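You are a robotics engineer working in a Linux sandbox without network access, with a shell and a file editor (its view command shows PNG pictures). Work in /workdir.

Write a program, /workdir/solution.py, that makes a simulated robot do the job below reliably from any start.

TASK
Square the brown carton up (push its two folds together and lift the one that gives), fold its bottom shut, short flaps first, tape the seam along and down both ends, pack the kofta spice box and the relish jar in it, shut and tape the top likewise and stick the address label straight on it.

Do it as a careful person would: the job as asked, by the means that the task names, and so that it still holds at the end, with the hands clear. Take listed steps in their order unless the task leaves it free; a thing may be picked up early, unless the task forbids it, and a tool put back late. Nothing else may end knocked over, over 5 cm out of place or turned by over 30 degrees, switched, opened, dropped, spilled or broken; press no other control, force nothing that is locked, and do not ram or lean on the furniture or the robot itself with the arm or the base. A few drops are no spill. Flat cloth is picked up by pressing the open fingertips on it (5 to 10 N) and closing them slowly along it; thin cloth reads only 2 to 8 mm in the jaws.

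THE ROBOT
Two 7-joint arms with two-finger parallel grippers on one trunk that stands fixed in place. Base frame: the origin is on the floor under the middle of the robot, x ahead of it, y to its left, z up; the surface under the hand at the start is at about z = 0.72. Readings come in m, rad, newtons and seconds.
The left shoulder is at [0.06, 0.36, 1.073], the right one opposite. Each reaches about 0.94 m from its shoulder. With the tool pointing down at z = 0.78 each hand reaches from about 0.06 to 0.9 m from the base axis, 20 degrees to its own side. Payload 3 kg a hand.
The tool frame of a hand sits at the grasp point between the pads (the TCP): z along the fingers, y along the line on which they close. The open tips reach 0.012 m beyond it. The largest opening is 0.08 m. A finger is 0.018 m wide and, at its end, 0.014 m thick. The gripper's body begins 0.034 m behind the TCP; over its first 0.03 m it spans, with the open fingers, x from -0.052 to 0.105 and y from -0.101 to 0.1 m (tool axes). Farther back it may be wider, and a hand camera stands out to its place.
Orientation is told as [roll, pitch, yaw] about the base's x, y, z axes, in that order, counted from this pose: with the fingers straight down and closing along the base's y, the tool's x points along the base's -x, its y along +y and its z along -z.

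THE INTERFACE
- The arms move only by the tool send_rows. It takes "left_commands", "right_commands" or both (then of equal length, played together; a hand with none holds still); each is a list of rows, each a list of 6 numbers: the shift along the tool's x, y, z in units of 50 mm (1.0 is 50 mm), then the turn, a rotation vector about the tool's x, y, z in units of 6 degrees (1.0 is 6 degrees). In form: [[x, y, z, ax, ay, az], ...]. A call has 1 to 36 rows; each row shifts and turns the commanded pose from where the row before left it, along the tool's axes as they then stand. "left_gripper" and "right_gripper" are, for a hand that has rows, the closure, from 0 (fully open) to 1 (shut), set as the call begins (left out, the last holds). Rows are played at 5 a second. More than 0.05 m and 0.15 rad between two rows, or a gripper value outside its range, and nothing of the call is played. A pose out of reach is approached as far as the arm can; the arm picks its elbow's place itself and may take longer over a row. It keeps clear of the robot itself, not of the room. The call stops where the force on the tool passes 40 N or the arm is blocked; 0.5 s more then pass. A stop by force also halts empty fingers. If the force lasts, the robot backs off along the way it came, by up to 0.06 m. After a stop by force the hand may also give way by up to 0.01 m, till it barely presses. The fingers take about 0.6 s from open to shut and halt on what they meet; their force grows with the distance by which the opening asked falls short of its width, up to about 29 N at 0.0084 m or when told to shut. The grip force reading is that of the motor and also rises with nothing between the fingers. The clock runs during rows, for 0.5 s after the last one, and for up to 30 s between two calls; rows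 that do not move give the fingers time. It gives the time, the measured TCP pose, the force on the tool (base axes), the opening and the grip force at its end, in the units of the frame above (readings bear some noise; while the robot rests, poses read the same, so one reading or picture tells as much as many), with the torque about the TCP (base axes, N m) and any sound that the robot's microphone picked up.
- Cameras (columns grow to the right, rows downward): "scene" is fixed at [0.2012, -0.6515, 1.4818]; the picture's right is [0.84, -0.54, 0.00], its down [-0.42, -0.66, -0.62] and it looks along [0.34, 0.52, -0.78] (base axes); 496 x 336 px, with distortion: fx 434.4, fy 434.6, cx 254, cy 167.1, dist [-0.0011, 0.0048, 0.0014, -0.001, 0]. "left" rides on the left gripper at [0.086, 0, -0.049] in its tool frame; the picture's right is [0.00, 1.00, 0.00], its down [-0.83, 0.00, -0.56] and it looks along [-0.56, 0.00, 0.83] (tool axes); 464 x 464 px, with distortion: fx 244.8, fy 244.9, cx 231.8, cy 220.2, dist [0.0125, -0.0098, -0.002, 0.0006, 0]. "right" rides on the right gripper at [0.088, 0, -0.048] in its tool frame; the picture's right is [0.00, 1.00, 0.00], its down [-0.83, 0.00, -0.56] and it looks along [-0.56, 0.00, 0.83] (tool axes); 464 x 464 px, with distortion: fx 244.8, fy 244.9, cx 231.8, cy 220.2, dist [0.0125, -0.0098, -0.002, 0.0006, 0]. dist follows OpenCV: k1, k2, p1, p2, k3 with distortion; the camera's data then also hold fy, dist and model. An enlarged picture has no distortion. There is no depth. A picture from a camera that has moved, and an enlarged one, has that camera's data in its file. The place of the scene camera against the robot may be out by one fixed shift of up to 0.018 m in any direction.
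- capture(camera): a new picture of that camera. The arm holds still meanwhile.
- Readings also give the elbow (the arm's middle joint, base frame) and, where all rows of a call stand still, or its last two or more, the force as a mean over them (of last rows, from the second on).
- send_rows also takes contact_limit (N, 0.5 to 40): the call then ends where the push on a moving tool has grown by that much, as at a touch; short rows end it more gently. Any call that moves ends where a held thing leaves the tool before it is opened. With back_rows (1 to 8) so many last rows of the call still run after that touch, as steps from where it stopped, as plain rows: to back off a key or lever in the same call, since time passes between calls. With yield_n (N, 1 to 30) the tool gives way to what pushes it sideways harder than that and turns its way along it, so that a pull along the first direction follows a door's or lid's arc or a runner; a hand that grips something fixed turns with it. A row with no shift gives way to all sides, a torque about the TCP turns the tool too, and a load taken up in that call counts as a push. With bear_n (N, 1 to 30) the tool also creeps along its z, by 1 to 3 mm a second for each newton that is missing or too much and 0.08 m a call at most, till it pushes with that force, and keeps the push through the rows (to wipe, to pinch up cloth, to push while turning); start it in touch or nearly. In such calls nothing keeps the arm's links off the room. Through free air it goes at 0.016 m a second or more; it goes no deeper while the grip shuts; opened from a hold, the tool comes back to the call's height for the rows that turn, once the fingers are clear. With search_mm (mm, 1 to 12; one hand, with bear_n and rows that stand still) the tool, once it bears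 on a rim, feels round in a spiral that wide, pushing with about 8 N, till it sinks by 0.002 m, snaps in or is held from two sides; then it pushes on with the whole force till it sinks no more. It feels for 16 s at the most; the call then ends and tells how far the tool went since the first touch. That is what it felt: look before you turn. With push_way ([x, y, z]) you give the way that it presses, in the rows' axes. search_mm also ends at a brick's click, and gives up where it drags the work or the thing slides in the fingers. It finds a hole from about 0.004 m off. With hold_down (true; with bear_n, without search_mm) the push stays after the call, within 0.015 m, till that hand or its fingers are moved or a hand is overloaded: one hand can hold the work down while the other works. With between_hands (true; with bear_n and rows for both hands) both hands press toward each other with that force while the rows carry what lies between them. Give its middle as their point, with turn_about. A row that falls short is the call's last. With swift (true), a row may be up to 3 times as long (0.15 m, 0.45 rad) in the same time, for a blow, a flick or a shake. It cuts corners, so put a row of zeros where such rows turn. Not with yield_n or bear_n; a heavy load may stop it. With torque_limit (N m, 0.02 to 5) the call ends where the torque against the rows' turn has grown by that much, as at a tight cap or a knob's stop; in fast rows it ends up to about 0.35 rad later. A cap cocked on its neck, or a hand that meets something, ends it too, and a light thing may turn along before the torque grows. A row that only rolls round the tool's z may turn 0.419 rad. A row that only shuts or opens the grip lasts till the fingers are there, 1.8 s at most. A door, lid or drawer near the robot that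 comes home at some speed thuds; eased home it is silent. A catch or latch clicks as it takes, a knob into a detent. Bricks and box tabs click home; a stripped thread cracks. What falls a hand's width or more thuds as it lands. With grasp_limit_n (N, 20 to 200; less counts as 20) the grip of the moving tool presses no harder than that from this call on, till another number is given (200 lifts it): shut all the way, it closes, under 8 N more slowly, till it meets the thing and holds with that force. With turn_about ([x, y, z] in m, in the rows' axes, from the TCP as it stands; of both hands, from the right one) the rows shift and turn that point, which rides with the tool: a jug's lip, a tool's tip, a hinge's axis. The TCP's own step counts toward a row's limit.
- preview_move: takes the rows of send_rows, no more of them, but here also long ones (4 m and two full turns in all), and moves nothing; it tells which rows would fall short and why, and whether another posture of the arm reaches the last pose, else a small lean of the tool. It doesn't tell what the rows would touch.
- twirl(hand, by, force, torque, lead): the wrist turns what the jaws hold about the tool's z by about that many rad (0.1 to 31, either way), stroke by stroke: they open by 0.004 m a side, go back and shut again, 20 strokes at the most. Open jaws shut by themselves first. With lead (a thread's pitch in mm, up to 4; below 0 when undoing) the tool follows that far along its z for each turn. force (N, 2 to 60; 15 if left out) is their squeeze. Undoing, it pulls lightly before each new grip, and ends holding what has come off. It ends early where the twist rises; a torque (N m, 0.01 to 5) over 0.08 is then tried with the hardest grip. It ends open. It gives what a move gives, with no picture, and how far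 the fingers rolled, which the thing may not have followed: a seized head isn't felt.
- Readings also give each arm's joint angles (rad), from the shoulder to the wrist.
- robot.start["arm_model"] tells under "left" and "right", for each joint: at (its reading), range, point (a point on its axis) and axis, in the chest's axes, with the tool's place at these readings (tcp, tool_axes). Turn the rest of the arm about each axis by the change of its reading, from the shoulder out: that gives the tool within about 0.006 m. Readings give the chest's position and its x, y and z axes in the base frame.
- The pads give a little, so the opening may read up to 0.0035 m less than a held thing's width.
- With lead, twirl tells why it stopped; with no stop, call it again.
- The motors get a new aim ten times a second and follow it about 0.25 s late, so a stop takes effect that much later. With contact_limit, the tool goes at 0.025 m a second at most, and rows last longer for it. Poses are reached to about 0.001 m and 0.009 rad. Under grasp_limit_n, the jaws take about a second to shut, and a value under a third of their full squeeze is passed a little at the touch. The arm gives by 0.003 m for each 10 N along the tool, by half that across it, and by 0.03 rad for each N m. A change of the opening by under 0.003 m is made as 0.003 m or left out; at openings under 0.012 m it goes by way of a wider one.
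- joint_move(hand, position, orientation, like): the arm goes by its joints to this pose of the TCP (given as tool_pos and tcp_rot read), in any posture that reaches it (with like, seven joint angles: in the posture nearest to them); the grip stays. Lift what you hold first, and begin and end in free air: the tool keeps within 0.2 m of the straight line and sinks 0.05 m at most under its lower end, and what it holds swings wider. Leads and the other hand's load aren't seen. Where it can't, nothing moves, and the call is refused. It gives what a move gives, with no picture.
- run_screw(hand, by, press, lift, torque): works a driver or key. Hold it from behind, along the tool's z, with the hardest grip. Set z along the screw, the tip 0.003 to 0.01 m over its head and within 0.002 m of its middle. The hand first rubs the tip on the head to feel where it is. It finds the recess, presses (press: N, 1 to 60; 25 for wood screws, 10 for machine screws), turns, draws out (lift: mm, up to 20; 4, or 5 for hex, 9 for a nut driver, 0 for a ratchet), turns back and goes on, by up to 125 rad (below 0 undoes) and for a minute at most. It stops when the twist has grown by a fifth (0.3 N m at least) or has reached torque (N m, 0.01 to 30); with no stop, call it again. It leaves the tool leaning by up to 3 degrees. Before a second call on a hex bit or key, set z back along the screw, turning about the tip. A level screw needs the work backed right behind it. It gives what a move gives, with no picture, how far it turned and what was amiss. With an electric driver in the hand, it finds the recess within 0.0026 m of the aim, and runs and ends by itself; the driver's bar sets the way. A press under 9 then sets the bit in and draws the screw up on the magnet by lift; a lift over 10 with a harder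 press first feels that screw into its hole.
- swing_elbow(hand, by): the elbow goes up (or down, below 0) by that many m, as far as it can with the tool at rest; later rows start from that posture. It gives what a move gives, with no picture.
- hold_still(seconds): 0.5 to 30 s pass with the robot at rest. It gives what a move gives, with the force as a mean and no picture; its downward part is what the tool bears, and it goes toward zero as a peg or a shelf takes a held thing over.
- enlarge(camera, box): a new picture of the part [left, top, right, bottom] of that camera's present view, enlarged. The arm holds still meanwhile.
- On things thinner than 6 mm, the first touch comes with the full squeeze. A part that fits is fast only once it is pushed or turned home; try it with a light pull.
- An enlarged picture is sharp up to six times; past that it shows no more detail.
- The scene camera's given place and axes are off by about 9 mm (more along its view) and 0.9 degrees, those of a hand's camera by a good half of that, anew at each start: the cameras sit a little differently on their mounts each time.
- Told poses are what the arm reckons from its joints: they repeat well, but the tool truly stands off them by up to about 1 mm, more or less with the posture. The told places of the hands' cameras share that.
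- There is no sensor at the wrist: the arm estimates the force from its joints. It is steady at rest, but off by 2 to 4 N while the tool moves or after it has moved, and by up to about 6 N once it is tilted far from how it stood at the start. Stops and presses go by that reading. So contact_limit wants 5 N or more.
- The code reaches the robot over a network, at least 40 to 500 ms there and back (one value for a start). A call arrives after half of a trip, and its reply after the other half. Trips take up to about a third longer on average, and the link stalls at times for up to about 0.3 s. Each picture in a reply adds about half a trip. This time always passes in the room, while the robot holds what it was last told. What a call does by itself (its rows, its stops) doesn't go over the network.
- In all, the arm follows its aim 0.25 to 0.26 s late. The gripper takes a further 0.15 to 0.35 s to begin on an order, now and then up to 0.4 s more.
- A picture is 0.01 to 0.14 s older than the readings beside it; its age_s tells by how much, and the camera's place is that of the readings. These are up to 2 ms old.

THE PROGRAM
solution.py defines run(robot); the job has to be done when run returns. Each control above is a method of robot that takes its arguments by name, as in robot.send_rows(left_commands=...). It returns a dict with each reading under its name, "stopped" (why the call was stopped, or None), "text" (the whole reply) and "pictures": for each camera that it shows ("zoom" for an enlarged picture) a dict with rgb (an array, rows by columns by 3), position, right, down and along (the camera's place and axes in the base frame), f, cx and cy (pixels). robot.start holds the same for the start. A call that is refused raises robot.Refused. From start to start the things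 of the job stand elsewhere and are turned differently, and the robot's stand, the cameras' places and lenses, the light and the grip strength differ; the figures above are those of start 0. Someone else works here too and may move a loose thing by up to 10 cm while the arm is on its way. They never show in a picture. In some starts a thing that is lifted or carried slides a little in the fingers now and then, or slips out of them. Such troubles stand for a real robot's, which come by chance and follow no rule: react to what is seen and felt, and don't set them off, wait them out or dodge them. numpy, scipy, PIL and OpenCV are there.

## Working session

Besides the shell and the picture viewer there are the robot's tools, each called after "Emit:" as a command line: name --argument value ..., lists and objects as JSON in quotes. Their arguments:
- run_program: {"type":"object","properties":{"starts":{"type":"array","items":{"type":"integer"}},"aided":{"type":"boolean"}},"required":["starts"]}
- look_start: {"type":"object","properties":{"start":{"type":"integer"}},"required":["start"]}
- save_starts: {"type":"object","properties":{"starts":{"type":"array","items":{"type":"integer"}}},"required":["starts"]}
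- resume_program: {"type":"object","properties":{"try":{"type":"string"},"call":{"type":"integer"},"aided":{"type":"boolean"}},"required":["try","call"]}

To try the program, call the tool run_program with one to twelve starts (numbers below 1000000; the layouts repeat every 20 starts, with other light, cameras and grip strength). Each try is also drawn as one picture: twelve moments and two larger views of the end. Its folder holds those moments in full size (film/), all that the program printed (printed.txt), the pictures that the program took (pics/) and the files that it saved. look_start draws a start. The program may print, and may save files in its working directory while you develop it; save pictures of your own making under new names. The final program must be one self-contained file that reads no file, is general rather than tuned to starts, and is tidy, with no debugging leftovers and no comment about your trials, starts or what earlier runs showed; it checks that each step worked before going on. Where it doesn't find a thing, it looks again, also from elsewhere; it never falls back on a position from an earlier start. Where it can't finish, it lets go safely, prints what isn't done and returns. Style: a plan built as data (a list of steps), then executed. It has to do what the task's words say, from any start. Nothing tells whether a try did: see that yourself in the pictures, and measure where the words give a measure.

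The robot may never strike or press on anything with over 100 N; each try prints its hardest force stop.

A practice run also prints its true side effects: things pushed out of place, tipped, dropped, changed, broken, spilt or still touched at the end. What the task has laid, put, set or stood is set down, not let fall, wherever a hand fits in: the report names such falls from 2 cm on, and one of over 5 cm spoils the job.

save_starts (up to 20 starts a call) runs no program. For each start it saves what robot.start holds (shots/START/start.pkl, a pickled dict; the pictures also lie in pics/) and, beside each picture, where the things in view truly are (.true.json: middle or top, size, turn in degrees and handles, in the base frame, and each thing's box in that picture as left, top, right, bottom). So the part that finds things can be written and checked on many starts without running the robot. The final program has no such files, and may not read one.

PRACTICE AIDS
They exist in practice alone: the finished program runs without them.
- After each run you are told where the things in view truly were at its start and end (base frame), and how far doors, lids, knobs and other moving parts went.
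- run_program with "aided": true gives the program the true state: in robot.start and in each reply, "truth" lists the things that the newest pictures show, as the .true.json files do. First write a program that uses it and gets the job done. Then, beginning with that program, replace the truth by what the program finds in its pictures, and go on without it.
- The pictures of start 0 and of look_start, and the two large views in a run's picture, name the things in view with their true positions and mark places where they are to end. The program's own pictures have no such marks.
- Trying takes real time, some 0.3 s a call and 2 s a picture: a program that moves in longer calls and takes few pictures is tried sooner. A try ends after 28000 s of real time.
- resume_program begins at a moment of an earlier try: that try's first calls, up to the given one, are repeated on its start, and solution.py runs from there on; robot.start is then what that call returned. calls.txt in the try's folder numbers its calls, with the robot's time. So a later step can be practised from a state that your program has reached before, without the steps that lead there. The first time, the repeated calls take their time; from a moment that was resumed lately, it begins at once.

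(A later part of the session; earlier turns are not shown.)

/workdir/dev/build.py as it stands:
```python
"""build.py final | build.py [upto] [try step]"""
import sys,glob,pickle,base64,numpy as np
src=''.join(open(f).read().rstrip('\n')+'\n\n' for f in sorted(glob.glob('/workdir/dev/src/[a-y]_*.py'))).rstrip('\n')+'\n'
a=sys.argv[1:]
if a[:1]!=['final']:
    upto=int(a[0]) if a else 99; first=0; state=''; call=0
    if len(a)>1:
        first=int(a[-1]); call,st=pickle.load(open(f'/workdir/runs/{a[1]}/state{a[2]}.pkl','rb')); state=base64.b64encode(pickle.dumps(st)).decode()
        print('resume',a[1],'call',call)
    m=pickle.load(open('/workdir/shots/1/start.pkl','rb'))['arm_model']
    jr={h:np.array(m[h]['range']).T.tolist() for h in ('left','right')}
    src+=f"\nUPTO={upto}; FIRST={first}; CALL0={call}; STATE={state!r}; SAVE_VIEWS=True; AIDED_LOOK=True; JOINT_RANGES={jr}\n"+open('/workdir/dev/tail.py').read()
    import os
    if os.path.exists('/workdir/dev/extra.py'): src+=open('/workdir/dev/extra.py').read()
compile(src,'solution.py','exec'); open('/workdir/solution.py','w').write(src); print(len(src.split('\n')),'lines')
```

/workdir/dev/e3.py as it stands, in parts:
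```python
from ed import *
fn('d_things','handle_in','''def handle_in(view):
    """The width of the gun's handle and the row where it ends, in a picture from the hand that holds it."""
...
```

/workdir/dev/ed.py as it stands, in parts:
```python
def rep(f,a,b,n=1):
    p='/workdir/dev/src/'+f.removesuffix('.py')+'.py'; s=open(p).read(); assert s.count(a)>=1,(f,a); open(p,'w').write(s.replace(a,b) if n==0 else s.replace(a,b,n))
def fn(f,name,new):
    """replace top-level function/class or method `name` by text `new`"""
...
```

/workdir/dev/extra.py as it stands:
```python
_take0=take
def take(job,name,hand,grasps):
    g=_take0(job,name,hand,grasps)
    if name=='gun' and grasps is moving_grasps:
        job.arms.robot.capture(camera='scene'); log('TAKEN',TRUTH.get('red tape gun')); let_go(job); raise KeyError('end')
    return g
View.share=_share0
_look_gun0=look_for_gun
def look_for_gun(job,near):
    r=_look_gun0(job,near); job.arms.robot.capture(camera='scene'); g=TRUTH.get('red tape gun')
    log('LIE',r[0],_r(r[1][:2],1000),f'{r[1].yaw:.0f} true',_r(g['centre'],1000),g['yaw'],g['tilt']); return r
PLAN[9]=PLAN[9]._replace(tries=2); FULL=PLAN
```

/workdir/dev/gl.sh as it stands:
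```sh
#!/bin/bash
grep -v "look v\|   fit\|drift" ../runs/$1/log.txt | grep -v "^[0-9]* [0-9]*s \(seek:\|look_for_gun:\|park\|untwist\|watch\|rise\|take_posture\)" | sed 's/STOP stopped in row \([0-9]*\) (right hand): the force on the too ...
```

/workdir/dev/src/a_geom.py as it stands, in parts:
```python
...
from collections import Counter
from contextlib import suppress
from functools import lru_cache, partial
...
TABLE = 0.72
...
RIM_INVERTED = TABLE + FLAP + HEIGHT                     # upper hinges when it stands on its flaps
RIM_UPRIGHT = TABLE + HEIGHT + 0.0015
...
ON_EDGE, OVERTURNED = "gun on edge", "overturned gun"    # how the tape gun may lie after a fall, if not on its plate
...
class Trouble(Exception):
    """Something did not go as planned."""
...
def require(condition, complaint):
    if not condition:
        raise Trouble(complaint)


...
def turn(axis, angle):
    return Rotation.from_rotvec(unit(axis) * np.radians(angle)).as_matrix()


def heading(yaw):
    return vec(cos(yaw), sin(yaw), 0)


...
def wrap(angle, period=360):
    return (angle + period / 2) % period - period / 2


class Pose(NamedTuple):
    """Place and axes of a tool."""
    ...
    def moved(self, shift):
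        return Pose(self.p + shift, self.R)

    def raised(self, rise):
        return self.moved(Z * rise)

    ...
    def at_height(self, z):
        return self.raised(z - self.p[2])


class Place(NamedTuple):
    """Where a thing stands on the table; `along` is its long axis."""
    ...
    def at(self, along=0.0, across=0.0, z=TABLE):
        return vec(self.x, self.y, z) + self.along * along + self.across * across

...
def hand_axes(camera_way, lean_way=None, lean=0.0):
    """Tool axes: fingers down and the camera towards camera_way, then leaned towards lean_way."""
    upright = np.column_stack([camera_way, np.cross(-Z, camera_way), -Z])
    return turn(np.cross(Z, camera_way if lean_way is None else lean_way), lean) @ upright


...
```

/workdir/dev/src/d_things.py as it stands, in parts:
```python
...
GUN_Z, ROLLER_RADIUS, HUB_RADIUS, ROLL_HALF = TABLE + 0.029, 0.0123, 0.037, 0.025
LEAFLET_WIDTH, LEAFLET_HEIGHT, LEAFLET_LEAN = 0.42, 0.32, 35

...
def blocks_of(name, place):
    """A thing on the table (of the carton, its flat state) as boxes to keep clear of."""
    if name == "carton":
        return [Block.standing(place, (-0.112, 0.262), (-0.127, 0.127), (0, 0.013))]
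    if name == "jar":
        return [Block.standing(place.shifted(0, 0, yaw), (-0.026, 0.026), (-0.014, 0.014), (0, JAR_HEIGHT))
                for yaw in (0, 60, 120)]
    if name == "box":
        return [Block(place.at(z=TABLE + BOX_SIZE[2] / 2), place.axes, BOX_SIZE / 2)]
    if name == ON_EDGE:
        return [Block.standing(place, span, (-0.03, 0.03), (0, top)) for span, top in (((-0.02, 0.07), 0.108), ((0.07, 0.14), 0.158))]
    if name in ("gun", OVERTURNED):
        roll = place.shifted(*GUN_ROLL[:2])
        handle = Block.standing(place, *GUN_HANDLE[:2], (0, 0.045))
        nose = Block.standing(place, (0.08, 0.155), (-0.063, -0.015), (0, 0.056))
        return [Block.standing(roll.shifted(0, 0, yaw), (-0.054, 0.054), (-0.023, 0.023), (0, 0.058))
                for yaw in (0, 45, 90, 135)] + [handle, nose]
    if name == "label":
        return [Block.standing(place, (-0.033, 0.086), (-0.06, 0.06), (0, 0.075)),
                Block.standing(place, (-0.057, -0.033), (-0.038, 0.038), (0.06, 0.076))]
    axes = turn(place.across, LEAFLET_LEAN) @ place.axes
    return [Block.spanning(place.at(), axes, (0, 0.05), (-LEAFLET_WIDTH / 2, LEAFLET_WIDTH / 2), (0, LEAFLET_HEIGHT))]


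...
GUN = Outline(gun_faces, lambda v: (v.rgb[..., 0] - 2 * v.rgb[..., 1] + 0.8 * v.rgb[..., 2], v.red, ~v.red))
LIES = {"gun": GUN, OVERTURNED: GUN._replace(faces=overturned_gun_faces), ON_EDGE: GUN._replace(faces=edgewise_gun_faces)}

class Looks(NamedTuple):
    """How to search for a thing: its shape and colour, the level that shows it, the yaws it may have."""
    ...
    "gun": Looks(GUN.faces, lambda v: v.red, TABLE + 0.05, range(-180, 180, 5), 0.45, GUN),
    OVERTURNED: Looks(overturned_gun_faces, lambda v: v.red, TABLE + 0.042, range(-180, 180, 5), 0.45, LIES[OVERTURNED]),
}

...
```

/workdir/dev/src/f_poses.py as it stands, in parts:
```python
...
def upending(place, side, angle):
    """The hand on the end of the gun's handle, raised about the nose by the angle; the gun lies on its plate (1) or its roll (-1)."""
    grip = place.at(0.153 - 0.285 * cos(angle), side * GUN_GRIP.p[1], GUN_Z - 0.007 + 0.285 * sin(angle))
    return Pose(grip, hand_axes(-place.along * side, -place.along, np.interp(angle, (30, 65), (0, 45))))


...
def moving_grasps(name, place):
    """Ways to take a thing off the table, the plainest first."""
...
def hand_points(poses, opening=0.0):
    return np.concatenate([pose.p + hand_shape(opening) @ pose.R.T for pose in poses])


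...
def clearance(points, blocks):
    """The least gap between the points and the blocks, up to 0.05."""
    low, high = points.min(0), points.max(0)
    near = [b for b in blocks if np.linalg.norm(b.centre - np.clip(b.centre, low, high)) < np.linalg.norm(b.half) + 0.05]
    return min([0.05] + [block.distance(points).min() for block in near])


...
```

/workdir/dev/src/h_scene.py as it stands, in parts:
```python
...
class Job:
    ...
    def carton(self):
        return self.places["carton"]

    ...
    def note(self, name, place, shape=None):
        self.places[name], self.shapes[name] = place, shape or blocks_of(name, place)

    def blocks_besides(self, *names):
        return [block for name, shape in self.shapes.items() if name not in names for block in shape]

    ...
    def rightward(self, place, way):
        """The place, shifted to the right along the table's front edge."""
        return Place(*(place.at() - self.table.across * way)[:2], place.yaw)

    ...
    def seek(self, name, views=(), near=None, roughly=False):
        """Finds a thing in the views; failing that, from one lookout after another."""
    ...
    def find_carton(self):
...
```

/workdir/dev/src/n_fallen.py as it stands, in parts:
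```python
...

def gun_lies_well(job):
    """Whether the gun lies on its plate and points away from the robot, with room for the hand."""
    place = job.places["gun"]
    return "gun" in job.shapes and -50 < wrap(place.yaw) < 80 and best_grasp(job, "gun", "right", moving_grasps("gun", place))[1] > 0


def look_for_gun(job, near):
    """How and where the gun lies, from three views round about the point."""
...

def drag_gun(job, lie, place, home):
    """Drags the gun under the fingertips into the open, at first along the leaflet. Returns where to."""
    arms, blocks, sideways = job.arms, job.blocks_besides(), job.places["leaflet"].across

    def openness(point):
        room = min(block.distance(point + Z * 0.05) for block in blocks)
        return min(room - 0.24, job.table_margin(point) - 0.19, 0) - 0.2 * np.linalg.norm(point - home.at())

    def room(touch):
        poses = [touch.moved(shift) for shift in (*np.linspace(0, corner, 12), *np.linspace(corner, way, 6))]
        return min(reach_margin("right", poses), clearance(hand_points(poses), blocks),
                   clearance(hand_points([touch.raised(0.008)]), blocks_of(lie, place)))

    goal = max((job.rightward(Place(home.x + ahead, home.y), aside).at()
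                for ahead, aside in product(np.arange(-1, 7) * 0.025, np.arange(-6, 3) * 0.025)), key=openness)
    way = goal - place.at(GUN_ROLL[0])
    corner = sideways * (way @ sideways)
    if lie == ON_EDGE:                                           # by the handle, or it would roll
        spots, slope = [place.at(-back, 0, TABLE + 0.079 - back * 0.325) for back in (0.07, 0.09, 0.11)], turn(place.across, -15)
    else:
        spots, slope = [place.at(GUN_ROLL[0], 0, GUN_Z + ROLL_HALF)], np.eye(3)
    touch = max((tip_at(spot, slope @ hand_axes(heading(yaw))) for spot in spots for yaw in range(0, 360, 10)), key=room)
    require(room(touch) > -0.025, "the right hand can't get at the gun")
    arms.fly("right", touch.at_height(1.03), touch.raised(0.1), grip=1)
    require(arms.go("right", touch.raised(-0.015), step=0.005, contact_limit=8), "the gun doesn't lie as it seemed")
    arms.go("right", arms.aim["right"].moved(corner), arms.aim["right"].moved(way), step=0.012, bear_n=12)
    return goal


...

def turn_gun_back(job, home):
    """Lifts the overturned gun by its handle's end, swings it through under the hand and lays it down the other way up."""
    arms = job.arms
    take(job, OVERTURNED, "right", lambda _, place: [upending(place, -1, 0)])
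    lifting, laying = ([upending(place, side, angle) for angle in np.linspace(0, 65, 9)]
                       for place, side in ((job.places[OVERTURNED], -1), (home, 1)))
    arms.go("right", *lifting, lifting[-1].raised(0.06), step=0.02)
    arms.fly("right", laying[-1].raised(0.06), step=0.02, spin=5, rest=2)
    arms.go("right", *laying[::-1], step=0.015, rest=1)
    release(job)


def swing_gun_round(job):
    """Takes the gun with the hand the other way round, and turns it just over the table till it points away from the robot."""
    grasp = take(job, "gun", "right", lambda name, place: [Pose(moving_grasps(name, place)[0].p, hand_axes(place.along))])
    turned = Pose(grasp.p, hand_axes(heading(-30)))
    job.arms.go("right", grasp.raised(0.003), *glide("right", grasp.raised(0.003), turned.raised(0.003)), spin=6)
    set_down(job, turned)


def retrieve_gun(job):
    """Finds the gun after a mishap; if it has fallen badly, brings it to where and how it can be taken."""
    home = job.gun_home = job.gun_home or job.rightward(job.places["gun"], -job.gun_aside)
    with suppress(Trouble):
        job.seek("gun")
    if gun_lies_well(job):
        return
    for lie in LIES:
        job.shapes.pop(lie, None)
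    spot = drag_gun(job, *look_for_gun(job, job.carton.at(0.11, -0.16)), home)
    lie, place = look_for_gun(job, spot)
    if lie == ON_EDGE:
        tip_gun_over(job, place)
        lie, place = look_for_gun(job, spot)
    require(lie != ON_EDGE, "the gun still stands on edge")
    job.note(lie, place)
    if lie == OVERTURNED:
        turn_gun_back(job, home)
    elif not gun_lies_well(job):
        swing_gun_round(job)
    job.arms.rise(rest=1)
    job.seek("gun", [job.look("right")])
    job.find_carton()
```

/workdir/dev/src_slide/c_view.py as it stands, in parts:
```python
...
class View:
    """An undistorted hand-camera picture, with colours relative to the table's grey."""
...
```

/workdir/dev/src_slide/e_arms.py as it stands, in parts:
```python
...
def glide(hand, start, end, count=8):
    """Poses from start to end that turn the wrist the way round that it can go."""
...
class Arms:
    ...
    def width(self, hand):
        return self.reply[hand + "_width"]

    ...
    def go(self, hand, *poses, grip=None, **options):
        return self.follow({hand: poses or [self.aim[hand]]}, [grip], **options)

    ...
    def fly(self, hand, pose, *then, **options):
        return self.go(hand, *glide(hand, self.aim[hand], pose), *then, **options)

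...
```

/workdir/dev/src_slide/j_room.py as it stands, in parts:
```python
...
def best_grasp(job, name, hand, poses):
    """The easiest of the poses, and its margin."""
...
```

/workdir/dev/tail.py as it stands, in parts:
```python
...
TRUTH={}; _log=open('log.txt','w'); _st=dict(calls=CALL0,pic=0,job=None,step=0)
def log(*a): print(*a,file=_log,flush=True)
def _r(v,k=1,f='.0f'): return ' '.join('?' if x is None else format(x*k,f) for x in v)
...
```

Emit:
resume_program --try "135_start321" --call 172 --aided true

```text
start 321: the program ran to its end; ended at 511 s after 86 calls; force stops 0; side effects: none; picture: runs/138_start321/film.png
truly, at the start (base frame, m): brown carton middle [0.55, -0.175, 0.722], turned -90.0 degrees; kofta spice box middle [0.508, 0.16, 0.74], turned 68.0 degrees; brown carton inside top [0.505, -0.175, 0.798], turned -90.0 degrees; relish jar middle [0.414, 0.169, 0.752], turned 52.0 degrees; address label middle [0.645, 0.08, 0.795], turned -90.0 degrees; brown carton back bottom flap middle [0.461, -0.325, 0.731], turned to 0.0 degrees (shut 90.0, open 0.0); brown carton back wall middle [0.55, -0.325, 0.731], turned to 178.0 degrees (shut 90.0, open 0.0); brown carton front bottom flap middle [0.461, -0.175, 0.722], turned to 0.0 degrees (shut 90.0, open 0.0); brown carton left bottom flap middle [0.465, -0.14, 0.728], turned to 0.0 degrees (shut 90.0, open 0.0); brown carton back top flap middle [0.639, -0.325, 0.731], turned to 0.0 degrees (shut 90.0, open 0.0); label feeder middle [0.671, 0.08, 0.757], turned -90.0 degrees; brown carton left wall middle [0.55, -0.14, 0.728], turned to 2.0 degrees (shut 90.0, open 0.0); brown carton front top flap middle [0.639, -0.175, 0.722], turned to 0.0 degrees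 (shut 90.0, open 0.0); brown carton left top flap middle [0.635, -0.14, 0.728], turned to 0.0 degrees (shut 90.0, open 0.0); red tape gun middle [0.514, -0.606, 0.749], turned 10.0 degrees
truly, at the end (base frame, m): brown carton middle [0.498, -0.119, 0.846], turned -160.0 degrees; kofta spice box middle [0.55, 0.179, 0.74], turned 180.0 degrees; brown carton inside top [0.525, -0.191, 0.891], turned -160.0 degrees; relish jar middle [0.431, 0.298, 0.752], turned 52.0 degrees; address label middle [0.645, 0.08, 0.795], turned -90.0 degrees; brown carton front bottom flap middle [0.509, -0.147, 0.921], turned to 51.8 degrees (shut 90.0, open 0.0); brown carton back bottom flap middle [0.535, -0.237, 0.92], turned to 52.3 degrees (shut 90.0, open 0.0); brown carton right bottom flap middle [0.453, -0.219, 0.894], turned to 88.7 degrees (shut 90.0, open 0.0); brown carton back wall middle [0.546, -0.265, 0.846], turned to 92.4 degrees (shut 90.0, open 0.0); brown carton left bottom flap middle [0.591, -0.165, 0.894], turned to 88.7 degrees (shut 90.0, open 0.0); brown carton right wall middle [0.417, -0.231, 0.846], turned to 87.6 degrees (shut 90.0, open 0.0); brown carton front top flap middle [0.499, -0.12, 0.758], turned to 1.3 degrees (shut 90.0, open 0.0); brown carton back top flap middle [0.546, -0.265, 0.758], turned to 0.2 degrees (shut 90.0, open 0.0); brown carton right top flap middle [0.417, -0.231, 0.762], turned to -0.0 degrees (shut 90.0, open 0.0)
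truly, parts that move: brown carton back bottom flap turns from 90 (shut) to 0 (open) degrees: 0 at the start, 0 to 52.3 on the way, 52.3 at the end; brown carton back wall turns from 90 (shut) to 0 (open) degrees: 178 at the start, 92.4 to 178 on the way, 92.4 at the end; brown carton front bottom flap turns from 90 (shut) to 0 (open) degrees: 0 at the start, 0 to 51.8 on the way, 51.8 at the end; brown carton left bottom flap turns from 90 (shut) to 0 (open) degrees: 0 at the start, 0 to 88.7 on the way, 88.7 at the end; brown carton back top flap turns from 90 (shut) to 0 (open) degrees: 0 at the start, 0 to 0.2 on the way, 0.2 at the end; brown carton left wall turns from 90 (shut) to 0 (open) degrees: 2 at the start, 2 to 87.6 on the way, 87.6 at the end; brown carton front top flap turns from 90 (shut) to 0 (open) degrees: 0 at the start, 0 to 1.3 on the way, 1.3 at the end; brown carton left top flap turns from 90 (shut) to 0 (open) degrees: 0 at the start, 0 to 0 on the way, 0 at the end
Trouble on trying to tape the bottom: the gun still stands on edge
Trouble on trying to tape the bottom: the gun still stands on edge
Stopped, as it doesn't work. Not done: tape the bottom; turn it upright; spread the top open; pack the spice b
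```

```bash
cd /workdir/dev; ./gl.sh 138_start321
```

```text
== 9 tape the bottom (call 172)
LIE gun on edge 646 -324 197 true 656 -323 769 -163.0 90
188 380s drag_gun:1867 |R 717 -302 887 F 0 1 0 w0.0 e17 | = 
189 385s drag_gun:1868 |R 717 -301 789 F -0 1 0 w0.0 e18 | =  STOP r22 changed
190 392s drag_gun:1869 |R 641 -569 787 F 3 2 7 w0.0 e11 | =  *gun 579 -525 769 y135 t90
LIE gun on edge 580 -527 133 true 579 -525 769 135.0 90
199 406s tip_gun_over:1877 |R 515 -545 825 F -1 0 -0 w0.0 e5 | = 
200 408s tip_gun_over:1878 |R 595 -470 825 F 1 1 -1 w0.0 e7 | =  *gun 642 -477 769 y113 t90
LIE gun on edge 643 -481 111 true 642 -477 769 113.0 90
!! TROUBLE Trouble('the gun still stands on edge') 51
   cpu 14s  carton=(0.521,-0.192,21)[-0,1,1] label=(0.642,0.082,1)[-2,2,1] gun=(0.512,-0.604,11)[-152,-99,78] leaflet=(0.798,-0.248,0)[-4,2,0] jar=(0.
== 9 tape the bottom (call 215)
LIE gun on edge 639 -469 113 true 642 -477 769 113.0 90
231 460s drag_gun:1867 |R 669 -537 889 F 1 0 1 w0.0 e5 | = 
232 465s drag_gun:1868 |R 669 -538 788 F 1 -0 1 w0.0 e5 | =  STOP r23 changed
233 470s drag_gun:1869 |R 582 -703 787 F 4 2 11 w0.0 e1 | =  *gun 566 -637 769 y102 t90
LIE gun on edge 566 -640 101 true 566 -637 769 102.0 90
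242 487s tip_gun_over:1877 |R 501 -619 825 F 1 2 0 w0.0 e3 | = 
243 489s tip_gun_over:1878 |R 609 -597 825 F 0 1 0 w0.0 e5 | =  *gun 644 -630 769 y79 t90
LIE gun on edge 641 -633 78 true 644 -629 769 80.0 90
!! TROUBLE Trouble('the gun still stands on edge') 51
   cpu 13s  carton=(0.521,-0.192,21)[-0,1,1] label=(0.642,0.082,1)[-2,2,1] gun=(0.512,-0.604,11)[-125,50,-69] leaflet=(0.798,-0.248,0)[-4,2,0] jar=(0.
```

```bash
cd /workdir/dev; cp src_slide/a_geom.py src_slide/h_scene.py src/; cat > /tmp/e.py <<'E'
from ed import *
rep('a_geom','from contextlib import suppress','from contextlib import contextmanager, suppress')
rep('d_things','''LEAFLET_WIDTH, LEAFLET_HEIGHT,''','''ON_PLATE, ON_EDGE, OVERTURNED = "gun", "gun on edge", "overturned gun"     # how it may lie after a fall
LEAFLET_WIDTH, LEAFLET_HEIGHT,''')
rep('d_things','LIES = {"gun": GUN,','LIES = {ON_PLATE: GUN,')
rep('d_things','if name in ("gun", OVERTURNED):','if name in (ON_PLATE, OVERTURNED):')
rep('d_things','''    OVERTURNED: Looks(overturned_gun_faces, lambda v: v.red, TABLE + 0.042, range(-180, 180, 5), 0.45, LIES[OVERTURNED]),
''','')
fn('n_fallen','gun_lies_well','''
def points_ahead(place):
    return -50 < wrap(place.yaw) < 80
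''')
fn('n_fallen','tip_gun_over','''
@contextmanager
def handle_pinched(job, *grasps):
    """Holds the gun's handle in the grasp that has the most room; afterwards, lets go and draws the fingers back."""
    arms = job.arms
    grasp, margin = best_grasp(job, "gun", "right", grasps)
    require(margin > -0.008, "the right hand can't get at the gun's handle")
    arms.fly("right", grasp.at_height(1.03), grasp.raised(0.07), grip=0.2)
    require(not arms.go("right", grasp, rest=1, contact_limit=12), "the hand met something on its way down to the gun")
    try:
        arms.go("right", grip=1, rest=4)
        require(arms.width("right") > 0.015, "the gun's handle is not between the fingers")
        yield grasp
    finally:
        arms.go("right", grip=0.2, rest=4)
        arms.go("right", arms.aim["right"].moved(arms.aim["right"].R[:, 2] * -0.06), step=0.015)


def tip_gun_over(job, place):
    """Tips the gun that stands on edge past its balance, so that it settles on its plate."""
    grasps = [Pose(place.at(-0.07, 0, TABLE + 0.046), hand_axes(place.along * end, -place.along, 22)) for end in (1, -1)]
    rim = place.at(0, -0.028)
    with handle_pinched(job, *grasps) as grasp:
        turns = [turn(place.along, angle) for angle in (10, 20, 30, 40)]
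        job.arms.go("right", *[Pose(rim + T @ (grasp.p - rim), T @ grasp.R) for T in turns], spin=4, rest=1)
''')
fn('n_fallen','turn_gun_back','''
def turn_gun_back(job, place):
    """Lifts the overturned gun by its handle's end, swings it through under the hand and lays it down the other way up."""
    arms, angles = job.arms, np.linspace(0, 65, 9)
    lifting, laying = [upending(place, -1, angle) for angle in angles], [upending(job.gun_home, 1, angle) for angle in angles]
    with handle_pinched(job, lifting[0]):
        arms.go("right", *lifting, lifting[-1].raised(0.06), step=0.02)
        arms.fly("right", laying[-1].raised(0.06), step=0.02, spin=5, rest=2)
        arms.go("right", *laying[::-1], step=0.015, rest=1)
''')
fn('n_fallen','swing_gun_round','''
def swing_gun_round(job, place):
    """Takes the gun with the hand the other way round, and turns it just over the table till it points away from the robot."""
    with handle_pinched(job, Pose(moving_grasps("gun", place)[0].p, hand_axes(place.along))) as grasp:
        turned = Pose(grasp.p, hand_axes(heading(-30)))
        job.arms.go("right", grasp.raised(0.003), *glide("right", grasp.raised(0.003), turned.raised(0.003)), turned, spin=6, rest=1)
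''')
fn('n_fallen','retrieve_gun','''
def retrieve_gun(job):
    """Finds the gun after a mishap; if it has fallen badly, brings it to where and how it can be taken."""
    job.gun_home = job.gun_home or job.rightward(job.places["gun"], -job.gun_aside)
    with suppress(Trouble):
        place = job.seek("gun")
        if points_ahead(place) and best_grasp(job, "gun", "right", moving_grasps("gun", place))[1] > 0:
            return
        del job.shapes["gun"]
    spot = drag_gun(job, *look_for_gun(job, job.carton.at(0.11, -0.16)))
    for _ in range(4):
        lie, place = look_for_gun(job, spot)
        if lie == ON_PLATE and points_ahead(place):
            job.note("gun", place)
            return job.find_carton()
        {ON_EDGE: tip_gun_over, OVERTURNED: turn_gun_back, ON_PLATE: swing_gun_round}[lie](job, place)
    raise Trouble("the gun can't be laid as it should lie")
''')
rep('n_fallen','''def drag_gun(job, lie, place, home):''','''def drag_gun(job, lie, place):''')
rep('n_fallen','''    arms, blocks, sideways = job.arms, job.blocks_besides(), job.places["leaflet"].across''','''    arms, home, blocks, sideways = job.arms, job.gun_home, job.blocks_besides(), job.places["leaflet"].across''')
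E
export PYTHONPATH=.:$PYTHONPATH; python /tmp/e.py; cat > /tmp/a.py <<'E'
from lib import *
place=Place(.5,-.5,0); rim=place.at(0,-.028)
for end in (1,-1):
    g=Pose(place.at(-0.07, 0, TABLE + 0.046), hand_axes(place.along * end, -place.along, 22))
    print(clearance(hand_points([g],.064),blocks_of(ON_EDGE,place)),[round(hand_points([Pose(rim+T@(g.p-rim),T@g.R)],.064)[:,2].min()-TABLE,4) for T in (turn(X,a) for a in (0,30,35,40))])
E
python /tmp/a.py; python build.py 10 135_start321 9_172 9
```

```text
0.01357850701478052 [np.float64(0.0311), np.float64(0.0175), np.float64(0.0146), np.float64(0.0061)]
0.01864373626624314 [np.float64(0.0311), np.float64(0.0175), np.float64(0.0146), np.float64(0.0061)]
resume 135_start321 call 172
2340 lines
```

Emit:
resume_program --try "135_start321" --call 172 --aided true

```text
start 321: the program ran to its end; ended at 500 s after 70 calls; force stops 0; side effects: none; picture: runs/139_start321/film.png
truly, at the start (base frame, m): brown carton middle [0.55, -0.175, 0.722], turned -90.0 degrees; kofta spice box middle [0.508, 0.16, 0.74], turned 68.0 degrees; brown carton inside top [0.505, -0.175, 0.798], turned -90.0 degrees; relish jar middle [0.414, 0.169, 0.752], turned 52.0 degrees; address label middle [0.645, 0.08, 0.795], turned -90.0 degrees; brown carton back bottom flap middle [0.461, -0.325, 0.731], turned to 0.0 degrees (shut 90.0, open 0.0); brown carton back wall middle [0.55, -0.325, 0.731], turned to 178.0 degrees (shut 90.0, open 0.0); brown carton front bottom flap middle [0.461, -0.175, 0.722], turned to 0.0 degrees (shut 90.0, open 0.0); brown carton left bottom flap middle [0.465, -0.14, 0.728], turned to 0.0 degrees (shut 90.0, open 0.0); brown carton back top flap middle [0.639, -0.325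, 0.731], turned to 0.0 degrees (shut 90.0, open 0.0); label feeder middle [0.671, 0.08, 0.757], turned -90.0 degrees; brown carton left wall middle [0.55, -0.14, 0.728], turned to 2.0 degrees (shut 90.0, open 0.0); brown carton front top flap middle [0.639, -0.175, 0.722], turned to 0.0 degrees (shut 90.0, open 0.0); brown carton left top flap middle [0.635, -0.14, 0.728], turned to 0.0 degrees (shut 90.0, open 0.0); red tape gun middle [0.514, -0.606, 0.749], turned 10.0 degrees
truly, at the end (base frame, m): brown carton middle [0.498, -0.119, 0.846], turned -160.0 degrees; kofta spice box middle [0.55, 0.179, 0.74], turned 180.0 degrees; address label middle [0.645, 0.08, 0.795], turned -90.0 degrees; brown carton front bottom flap middle [0.509, -0.147, 0.921], turned to 51.8 degrees (shut 90.0, open 0.0); brown carton right bottom flap middle [0.453, -0.219, 0.894], turned to 88.7 degrees (shut 90.0, open 0.0); brown carton back bottom flap middle [0.535, -0.237, 0.92], turned to 52.3 degrees (shut 90.0, open 0.0); brown carton right wall middle [0.417, -0.231, 0.846], turned to 87.6 degrees (shut 90.0, open 0.0); brown carton left bottom flap middle [0.591, -0.165, 0.894], turned to 88.7 degrees (shut 90.0, open 0.0); brown carton back wall middle [0.546, -0.265, 0.846], turned to 92.4 degrees (shut 90.0, open 0.0); red tape gun middle [0.673, -0.517, 0.749], turned -29.0 degrees; brown carton right top flap middle [0.417, -0.231, 0.762], turned to -0.0 degrees (shut 90.0, open 0.0); brown carton front top flap middle [0.499, -0.12, 0.758], turned to 1.3 degrees (shut 90.0, open 0.0); brown carton back top flap middle [0.546, -0.265, 0.758], turned to 0.2 degrees (shut 90.0, open 0.0); leaflet middle [0.9, -0.25, 0.853], turned -90.0 degrees
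truly, parts that move: brown carton back bottom flap turns from 90 (shut) to 0 (open) degrees: 0 at the start, 0 to 52.3 on the way, 52.3 at the end; brown carton back wall turns from 90 (shut) to 0 (open) degrees: 178 at the start, 92.4 to 178 on the way, 92.4 at the end; brown carton front bottom flap turns from 90 (shut) to 0 (open) degrees: 0 at the start, 0 to 51.8 on the way, 51.8 at the end; brown carton left bottom flap turns from 90 (shut) to 0 (open) degrees: 0 at the start, 0 to 88.7 on the way, 88.7 at the end; brown carton back top flap turns from 90 (shut) to 0 (open) degrees: 0 at the start, 0 to 0.2 on the way, 0.2 at the end; brown carton left wall turns from 90 (shut) to 0 (open) degrees: 2 at the start, 2 to 87.6 on the way, 87.6 at the end; brown carton front top flap turns from 90 (shut) to 0 (open) degrees: 0 at the start, 0 to 1.3 on the way, 1.3 at the end; brown carton left top flap turns from 90 (shut) to 0 (open) degrees: 0 at the start, 0 to 0 on the way, 0 at the end
CRASH KeyError('end')
```

```bash
cd /workdir/dev; ./gl.sh 139_start321
```

```text
== 9 tape the bottom (call 172)
LIE gun on edge 647 -325 198 true 656 -323 769 -163.0 90
188 380s drag_gun:1864 |R 718 -302 887 F -0 1 -1 w0.0 e17 | = 
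189 385s drag_gun:1865 |R 717 -301 789 F 0 0 1 w0.0 e18 | =  STOP r22 changed
190 392s drag_gun:1866 |R 644 -569 788 F 2 2 9 w0.0 e11 | =  *gun 577 -540 769 y148 t90
LIE gun on edge 580 -542 148 true 577 -540 769 148.0 90
199 409s handle_pinched:1876<__enter__:141 |R 640 -578 837 F 1 1 1 w64.3 e10 | = 
200 413s handle_pinched:1877<__enter__:141 |R 641 -579 766 F 0 1 1 w64.3 e11 | = 
201 415s handle_pinched:1879<__enter__:141 |R 640 -579 766 F 0 1 1 w34.0 e11 | = 
202 418s tip_gun_over:1893 |R 660 -549 774 F -1 2 -4 w34.0 e1 | =  *gun 597 -508 776 y134 t50
203 420s handle_pinched:1883<__exit__:148 |R 660 -549 774 F -1 2 -0 w63.9 e1 | =  *gun 620 -489 749 y93 t0
204 422s handle_pinched:1884<__exit__:148 |R 697 -530 816 F -1 3 -1 w63.9 e-2 | = 
LIE gun 618 -488 94 true 620 -489 749 93.0 0
213 440s handle_pinched:1876<__enter__:141 |R 637 -518 817 F -0 3 -0 w63.9 e-5 | = 
214 444s handle_pinched:1877<__enter__:141 |R 637 -518 746 F 1 0 0 w63.9 e-6 | = 
215 446s handle_pinched:1879<__enter__:141 |R 637 -518 746 F 0 1 2 w21.8 e-6 | = 
216 454s swing_gun_round:1910 |R 637 -518 748 F -1 1 -5 w21.8 e28 | =  *gun 667 -536 751 y-60 t0
217 456s swing_gun_round:1910 |R 638 -518 746 F -2 0 1 w21.8 e32 | =  *gun 673 -519 749 y-30 t0
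218 458s handle_pinched:1883<__exit__:148 |R 638 -518 747 F -1 0 -1 w63.9 e32 | = 
219 459s handle_pinched:1884<__exit__:148 |R 636 -517 807 F 0 1 -1 w63.9 e30 tw0.7 | = 
LIE gun 672 -517 330 true 673 -518 749 -30.0 0
231 484s tape_seam:1734<action:2290 |L 415 -167 1073 F 0 0 -0 w79.9 e7 |R 451 -520 1080 F 1 2 0 w79.9 e-10 | = 
232 488s take:1420<take:2330 |R 637 -516 886 F 0 0 -0 w56.1 e14 | = 
234 490s take:1424<take:2330 |R 638 -516 807 F 1 1 -0 w56.1 e17 | = 
236 493s take:1424<take:2330 |R 636 -516 746 F 0 0 -0 w56.1 e18 | = 
237 496s take:1428<take:2330 |R 636 -516 746 F 0 1 2 w21.8 e18 | =  inhand -33 17 -3 t0
TAKEN {'name': 'red tape gun', 'centre': [0.673, -0.517, 0.749], 'size': [0.307, 0.125, 0.058], 'yaw': -29.0, 'tilt': 0, 'foot_top_z': [0.72, 0.778], 
239 496s set_down:1451<put_back:2117 |R 636 -516 746 F 2 -0 3 w21.8 e18 | = 
240 498s release:1441<set_down:1452 |R 636 -516 744 F 0 1 -0 w55.8 e18 | = 
!! TROUBLE KeyError('end') 2332
Traceback (most recent call last):
  File "solution.py", line 2290, in action
    try: return step.action(job)
                ~~~~~~~~~~~^^^^^
  File "solution.py", line 1735, in tape_seam
    grasp = take(job, "gun", "right", moving_grasps)
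  File "solution.py", line 2332, in take
    job.arms.robot.capture(camera='scene'); log('TAKEN',TRUTH.get('red tape gun')); let_go(job); raise KeyError('end')
                                                                                                 ^^^^^^^^^^^^^^^^^^^^^
KeyError: 'end'
```

```bash
cd /workdir/dev
cat > x_drop2.txt <<'E'
_slid0=has_slid
def has_slid(*a):
    job=_st['job']; _st['n']=_st.get('n',0)+1
    rng=np.random.default_rng(int(abs(job.mounts['right'][0])*1e7)); u,h,w=rng.random(),rng.uniform(0,.08),rng.random()
    if not _st.get('dropped') and (job.rim==RIM_UPRIGHT or w<.6):
        _st['dropped']=1
        arms=job.arms; pose=arms.aim['right'].raised(-h*(job.rim==RIM_INVERTED))
        if u>.8: pose=arms.aim['right'].moved((job.carton.across+job.carton.along)*.16*rng.uniform(.2,.8))
        arms.go('right',pose,step=.035,rest=1)
        arms.go('right',grip=.66,rest=8); job.held=None
        arms.robot.capture(camera='scene'); g=TRUTH.get('red tape gun'); log('DROPPED',job.rim==RIM_UPRIGHT,f'{u:.2f} {h:.2f}',_r(g['centre'],1000),g['yaw'],g['tilt'])
        raise Trouble('dropped')
    return _slid0(*a)
View.share=_share0
_look_gun0=look_for_gun
def look_for_gun(job,near):
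    r=_look_gun0(job,near); job.arms.robot.capture(camera='scene'); g=TRUTH.get('red tape gun')
    log('LIE',r[0],_r(r[1][:2],1000),f'{wrap(r[1].yaw):.0f} true',_r(g['centre'],1000),g['yaw'],g['tilt']); return r
E
cp x_drop2.txt extra.py; python build.py 19
```

```text
2346 lines
```

Emit:
run_program --starts '[340,343,344,346,348,350,353,355,356,359]' --aided true

```text
start 340: the program ran to its end; ended at 998 s after 399 calls; force stops 0; side effects: none; picture: runs/140_start340/film.png
truly, at the start (base frame, m): brown carton middle [0.537, -0.162, 0.722], turned -117.0 degrees; kofta spice box middle [0.514, 0.195, 0.74], turned -170.0 degrees; brown carton inside top [0.497, -0.141, 0.798], turned -117.0 degrees; relish jar middle [0.473, 0.052, 0.752], turned 154.0 degrees; address label middle [0.633, 0.122, 0.795], turned -118.0 degrees; brown carton back top flap middle [0.547, -0.336, 0.731], turned to 0.0 degrees (shut 90.0, open 0.0); label feeder middle [0.656, 0.11, 0.757], turned -118.0 degrees; brown carton front top flap middle [0.616, -0.202, 0.722], turned to 0.0 degrees (shut 90.0, open 0.0); brown carton back wall middle [0.468, -0.295, 0.731], turned to 178.0 degrees (shut 90.0, open 0.0); brown carton left top flap middle [0.628, -0.169, 0.728], turned to 0.0 degrees (shut 90.0, open 0.0); brown carton left wall middle [0.553, -0.13, 0.728], turned to 2.0 degrees (shut 90.0, open 0.0); brown carton right top flap middle [0.528, -0.365, 0.724], turned to -0.0 degrees (shut 90.0, open 0.0); brown carton right wall middle [0.452, -0.326, 0.724], turned to 2.0 degrees (shut 90.0, open 0.0); brown carton back bottom flap middle [0.389, -0.254, 0.731], turned to 0.0 degrees (shut 90.0, open 0.0); brown carton front bottom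 flap middle [0.458, -0.121, 0.722], turned to 0.0 degrees (shut 90.0, open 0.0); brown carton left bottom flap middle [0.477, -0.092, 0.728], turned to 0.0 degrees (shut 90.0, open 0.0)
truly, at the end (base frame, m): brown carton middle [0.499, -0.119, 0.772], turned 19.0 degrees; address label middle [0.633, 0.122, 0.795], turned -118.0 degrees; brown carton right top flap middle [0.595, -0.169, 0.819], turned to 90.0 degrees (shut 90.0, open 0.0); brown carton left top flap middle [0.455, -0.215, 0.819], turned to 90.0 degrees (shut 90.0, open 0.0); brown carton back top flap middle [0.539, -0.228, 0.823], turned to 90.3 degrees (shut 90.0, open 0.0); brown carton front top flap middle [0.511, -0.156, 0.823], turned to 90.3 degrees (shut 90.0, open 0.0); brown carton right wall middle [0.631, -0.156, 0.772], turned to 88.8 degrees (shut 90.0, open 0.0); brown carton left wall middle [0.419, -0.228, 0.772], turned to 88.8 degrees (shut 90.0, open 0.0); brown carton back wall middle [0.551, -0.264, 0.772], turned to 91.2 degrees (shut 90.0, open 0.0); label feeder middle [0.656, 0.11, 0.757], turned -118.0 degrees; leaflet middle [0.887, -0.247, 0.853], turned -96.0 degrees
truly, parts that move: brown carton back top flap turns from 90 (shut) to 0 (open) degrees: 0 at the start, -99.6 to 90.6 on the way, 90.3 at the end; brown carton front top flap turns from 90 (shut) to 0 (open) degrees: 0 at the start, -99 to 90.3 on the way, 90.3 at the end; brown carton back wall turns from 90 (shut) to 0 (open) degrees: 178 at the start, 45 to 178 on the way, 91.2 at the end; brown carton left top flap turns from 90 (shut) to 0 (open) degrees: 0 at the start, 0 to 118.9 on the way, 90 at the end; brown carton left wall turns from 90 (shut) to 0 (open) degrees: 2 at the start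, 2 to 135 on the way, 88.8 at the end; brown carton right top flap turns from 90 (shut) to 0 (open) degrees: -0 at the start, -0.1 to 121.3 on the way, 90 at the end; brown carton right wall turns from 90 (shut) to 0 (open) degrees: 2 at the start, 2 to 135 on the way, 88.8 at the end; brown carton back bottom flap turns from 90 (shut) to 0 (open) degrees: 0 at the start, -19.8 to 90.5 on the way, 90 at the end
Trouble on trying to tape the bottom: dropped
Stopped, as end of the practice. Not done: peel the label off; lay the label on the lid; press the label on

start 343: the program ran to its end; ended at 1044 s after 430 calls; force stops 0; side effects: none; picture: runs/140_start343/film.png
truly, at the start (base frame, m): brown carton middle [0.559, -0.137, 0.722], turned -120.0 degrees; kofta spice box middle [0.331, 0.099, 0.74], turned -86.0 degrees; brown carton inside top [0.521, -0.114, 0.798], turned -120.0 degrees; relish jar middle [0.464, 0.093, 0.752], turned 173.0 degrees; address label middle [0.595, 0.13, 0.795], turned -90.0 degrees; brown carton back wall middle [0.484, -0.266, 0.731], turned to 178.0 degrees (shut 90.0, open 0.0); brown carton back top flap middle [0.56, -0.311, 0.731], turned to 0.0 degrees (shut 90.0, open 0.0); brown carton back bottom flap middle [0.407, -0.221, 0.731], turned to 0.0 degrees (shut 90.0, open 0.0); label feeder middle [0.621, 0.13, 0.757], turned -90.0 degrees; brown carton front top flap middle [0.636, -0.182, 0.722], turned to 0.0 degrees (shut 90.0, open 0.0); brown carton front bottom flap middle [0.483, -0.092, 0.722], turned to 0.0 degrees (shut 90.0, open 0.0); brown carton left wall middle [0.577, -0.107, 0.728], turned to 2.0 degrees (shut 90.0, open 0.0); brown carton left top flap middle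 [0.65, -0.149, 0.728], turned to 0.0 degrees (shut 90.0, open 0.0); brown carton left bottom flap middle [0.504, -0.064, 0.728], turned to 0.0 degrees (shut 90.0, open 0.0); red tape gun middle [0.464, -0.556, 0.749], turned 10.0 degrees; leaflet middle [0.849, -0.2, 0.853], turned -90.0 degrees
truly, at the end (base frame, m): brown carton middle [0.471, -0.098, 0.772], turned 25.0 degrees; address label middle [0.595, 0.13, 0.795], turned -90.0 degrees; brown carton right top flap middle [0.571, -0.137, 0.819], turned to 90.0 degrees (shut 90.0, open 0.0); brown carton left top flap middle [0.437, -0.198, 0.819], turned to 90.0 degrees (shut 90.0, open 0.0); brown carton back top flap middle [0.521, -0.203, 0.823], turned to 90.2 degrees (shut 90.0, open 0.0); brown carton front top flap middle [0.487, -0.133, 0.823], turned to 90.3 degrees (shut 90.0, open 0.0); brown carton right wall middle [0.606, -0.121, 0.772], turned to 89.3 degrees (shut 90.0, open 0.0); brown carton left wall middle [0.402, -0.215, 0.772], turned to 89.3 degrees (shut 90.0, open 0.0); brown carton back wall middle [0.537, -0.237, 0.772], turned to 90.7 degrees (shut 90.0, open 0.0); label feeder middle [0.621, 0.13, 0.757], turned -90.0 degrees; red tape gun middle [0.468, -0.553, 0.749], turned 11.0 degrees; leaflet middle [0.876, -0.197, 0.853], turned -86.0 degrees
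truly, parts that move: brown carton back wall turns from 90 (shut) to 0 (open) degrees: 178 at the start, 45 to 178 on the way, 90.7 at the end; brown carton back top flap turns from 90 (shut) to 0 (open) degrees: 0 at the start, -99.1 to 90.3 on the way, 90.2 at the end; brown carton back bottom flap turns from 90 (shut) to 0 (open) degrees: 0 at the start, -13.6 to 90.5 on the way, 90 at the end; brown carton front top flap turns from 90 (shut) to 0 (open) degrees: 0 at the start, -96.8 to 90.3 on the way, 90.3 at the end; brown carton front bottom flap turns from 90 (shut) to 0 (open) degrees: 0 at the start, -2.3 to 90.3 on the way, 90 at the end; brown carton left wall turns from 90 (shut) to 0 (open) degrees: 2 at the start, 2 to 135 on the way, 89.3 at the end; brown carton left top flap turns from 90 (shut) to 0 (open) degrees: 0 at the start, 0 to 118.4 on the way, 90 at the end; brown carton left bottom flap turns from 90 (shut) to 0 (open) degrees: 0 at the start, 0 to 113.2 on the way, 89.7 at the end
Trouble on trying to make room: the box is not where it was
Trouble on trying to tape the bottom: dropped
Stopped, as end of the practice. Not done: peel the label off; lay the label on the lid; press the label on

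start 344: the program ran to its end; ended at 916 s after 413 calls; force stops 0; side effects: none; picture: runs/140_start344/film.png
truly, at the start (base frame, m): brown carton middle [0.493, -0.256, 0.722], turned -70.0 degrees; kofta spice box middle [0.499, 0.092, 0.74], turned 28.0 degrees; brown carton inside top [0.451, -0.271, 0.798], turned -70.0 degrees; relish jar middle [0.503, -0.029, 0.752], turned -13.0 degrees; address label middle [0.654, 0.002, 0.795], turned -65.0 degrees; brown carton back bottom flap middle [0.46, -0.427, 0.731], turned to 0.0 degrees (shut 90.0, open 0.0); brown carton back wall middle [0.544, -0.397, 0.731], turned to 178.0 degrees (shut 90.0, open 0.0); brown carton right bottom flap middle [0.475, -0.459, 0.724], turned to -0.0 degrees (shut 90.0, open 0.0); label feeder middle [0.678, 0.013, 0.757], turned -65.0 degrees; red tape gun middle [0.518, -0.606, 0.749], turned 13.0 degrees; brown carton back top flap middle [0.627, -0.367, 0.731], turned to 0.0 degrees (shut 90.0, open 0.0); brown carton front bottom flap middle [0.41, -0.286, 0.722], turned to 0.0 degrees (shut 90.0, open 0.0); brown carton left bottom flap middle [0.402, -0.251, 0.728], turned to 0.0 degrees (shut 90.0, open 0.0); brown carton left wall middle [0.482, -0.223, 0.728], turned to 2.0 degrees (shut 90.0, open 0.0); brown carton front top flap middle [0.577, -0.226, 0.722], turned to 0.0 degrees (shut 90.0, open 0.0); leaflet middle [0.808, -0.348, 0.853], turned -93.0 degrees
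truly, at the end (base frame, m): brown carton middle [0.456, -0.124, 0.772], turned 25.0 degrees; address label middle [0.654, 0.002, 0.795], turned -65.0 degrees; brown carton right top flap middle [0.557, -0.163, 0.819], turned to 90.0 degrees (shut 90.0, open 0.0); brown carton left top flap middle [0.423, -0.224, 0.819], turned to 90.0 degrees (shut 90.0, open 0.0); brown carton back top flap middle [0.507, -0.228, 0.823], turned to 90.3 degrees (shut 90.0, open 0.0); brown carton front top flap middle [0.472, -0.159, 0.823], turned to 90.3 degrees (shut 90.0, open 0.0); brown carton right wall middle [0.591, -0.146, 0.772], turned to 89.0 degrees (shut 90.0, open 0.0); brown carton left wall middle [0.388, -0.241, 0.772], turned to 89.0 degrees (shut 90.0, open 0.0); brown carton back wall middle [0.523, -0.263, 0.772], turned to 91.0 degrees (shut 90.0, open 0.0); label feeder middle [0.678, 0.013, 0.757], turned -65.0 degrees; red tape gun middle [0.517, -0.605, 0.749], turned 14.0 degrees
truly, parts that move: brown carton back bottom flap turns from 90 (shut) to 0 (open) degrees: 0 at the start, -15.2 to 90.3 on the way, 90 at the end; brown carton back wall turns from 90 (shut) to 0 (open) degrees: 178 at the start, 45 to 178 on the way, 91 at the end; brown carton right bottom flap turns from 90 (shut) to 0 (open) degrees: -0 at the start, -0 to 115.1 on the way, 89.7 at the end; brown carton back top flap turns from 90 (shut) to 0 (open) degrees: 0 at the start, -98.4 to 90.3 on the way, 90.3 at the end; brown carton front bottom flap turns from 90 (shut) to 0 (open) degrees: 0 at the start, -2.3 to 90.3 on the way, 90 at the end; brown carton left bottom flap turns from 90 (shut) to 0 (open) degrees: 0 at the start, 0 to 113.1 on the way, 89.7 at the end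; brown carton left wall turns from 90 (shut) to 0 (open) degrees: 2 at the start, 2 to 135 on the way, 89 at the end; brown carton front top flap turns from 90 (shut) to 0 (open) degrees: 0 at the start, -98.7 to 90.3 on the way, 90.3 at the end
Trouble on trying to tape the top: dropped
Stopped, as end of the practice. Not done: make room for labelling; peel the label off; lay the label on the l

start 346: the program ran to its end; ended at 661 s after 295 calls; force stops 0; side effects: none; picture: runs/140_start346/film.png
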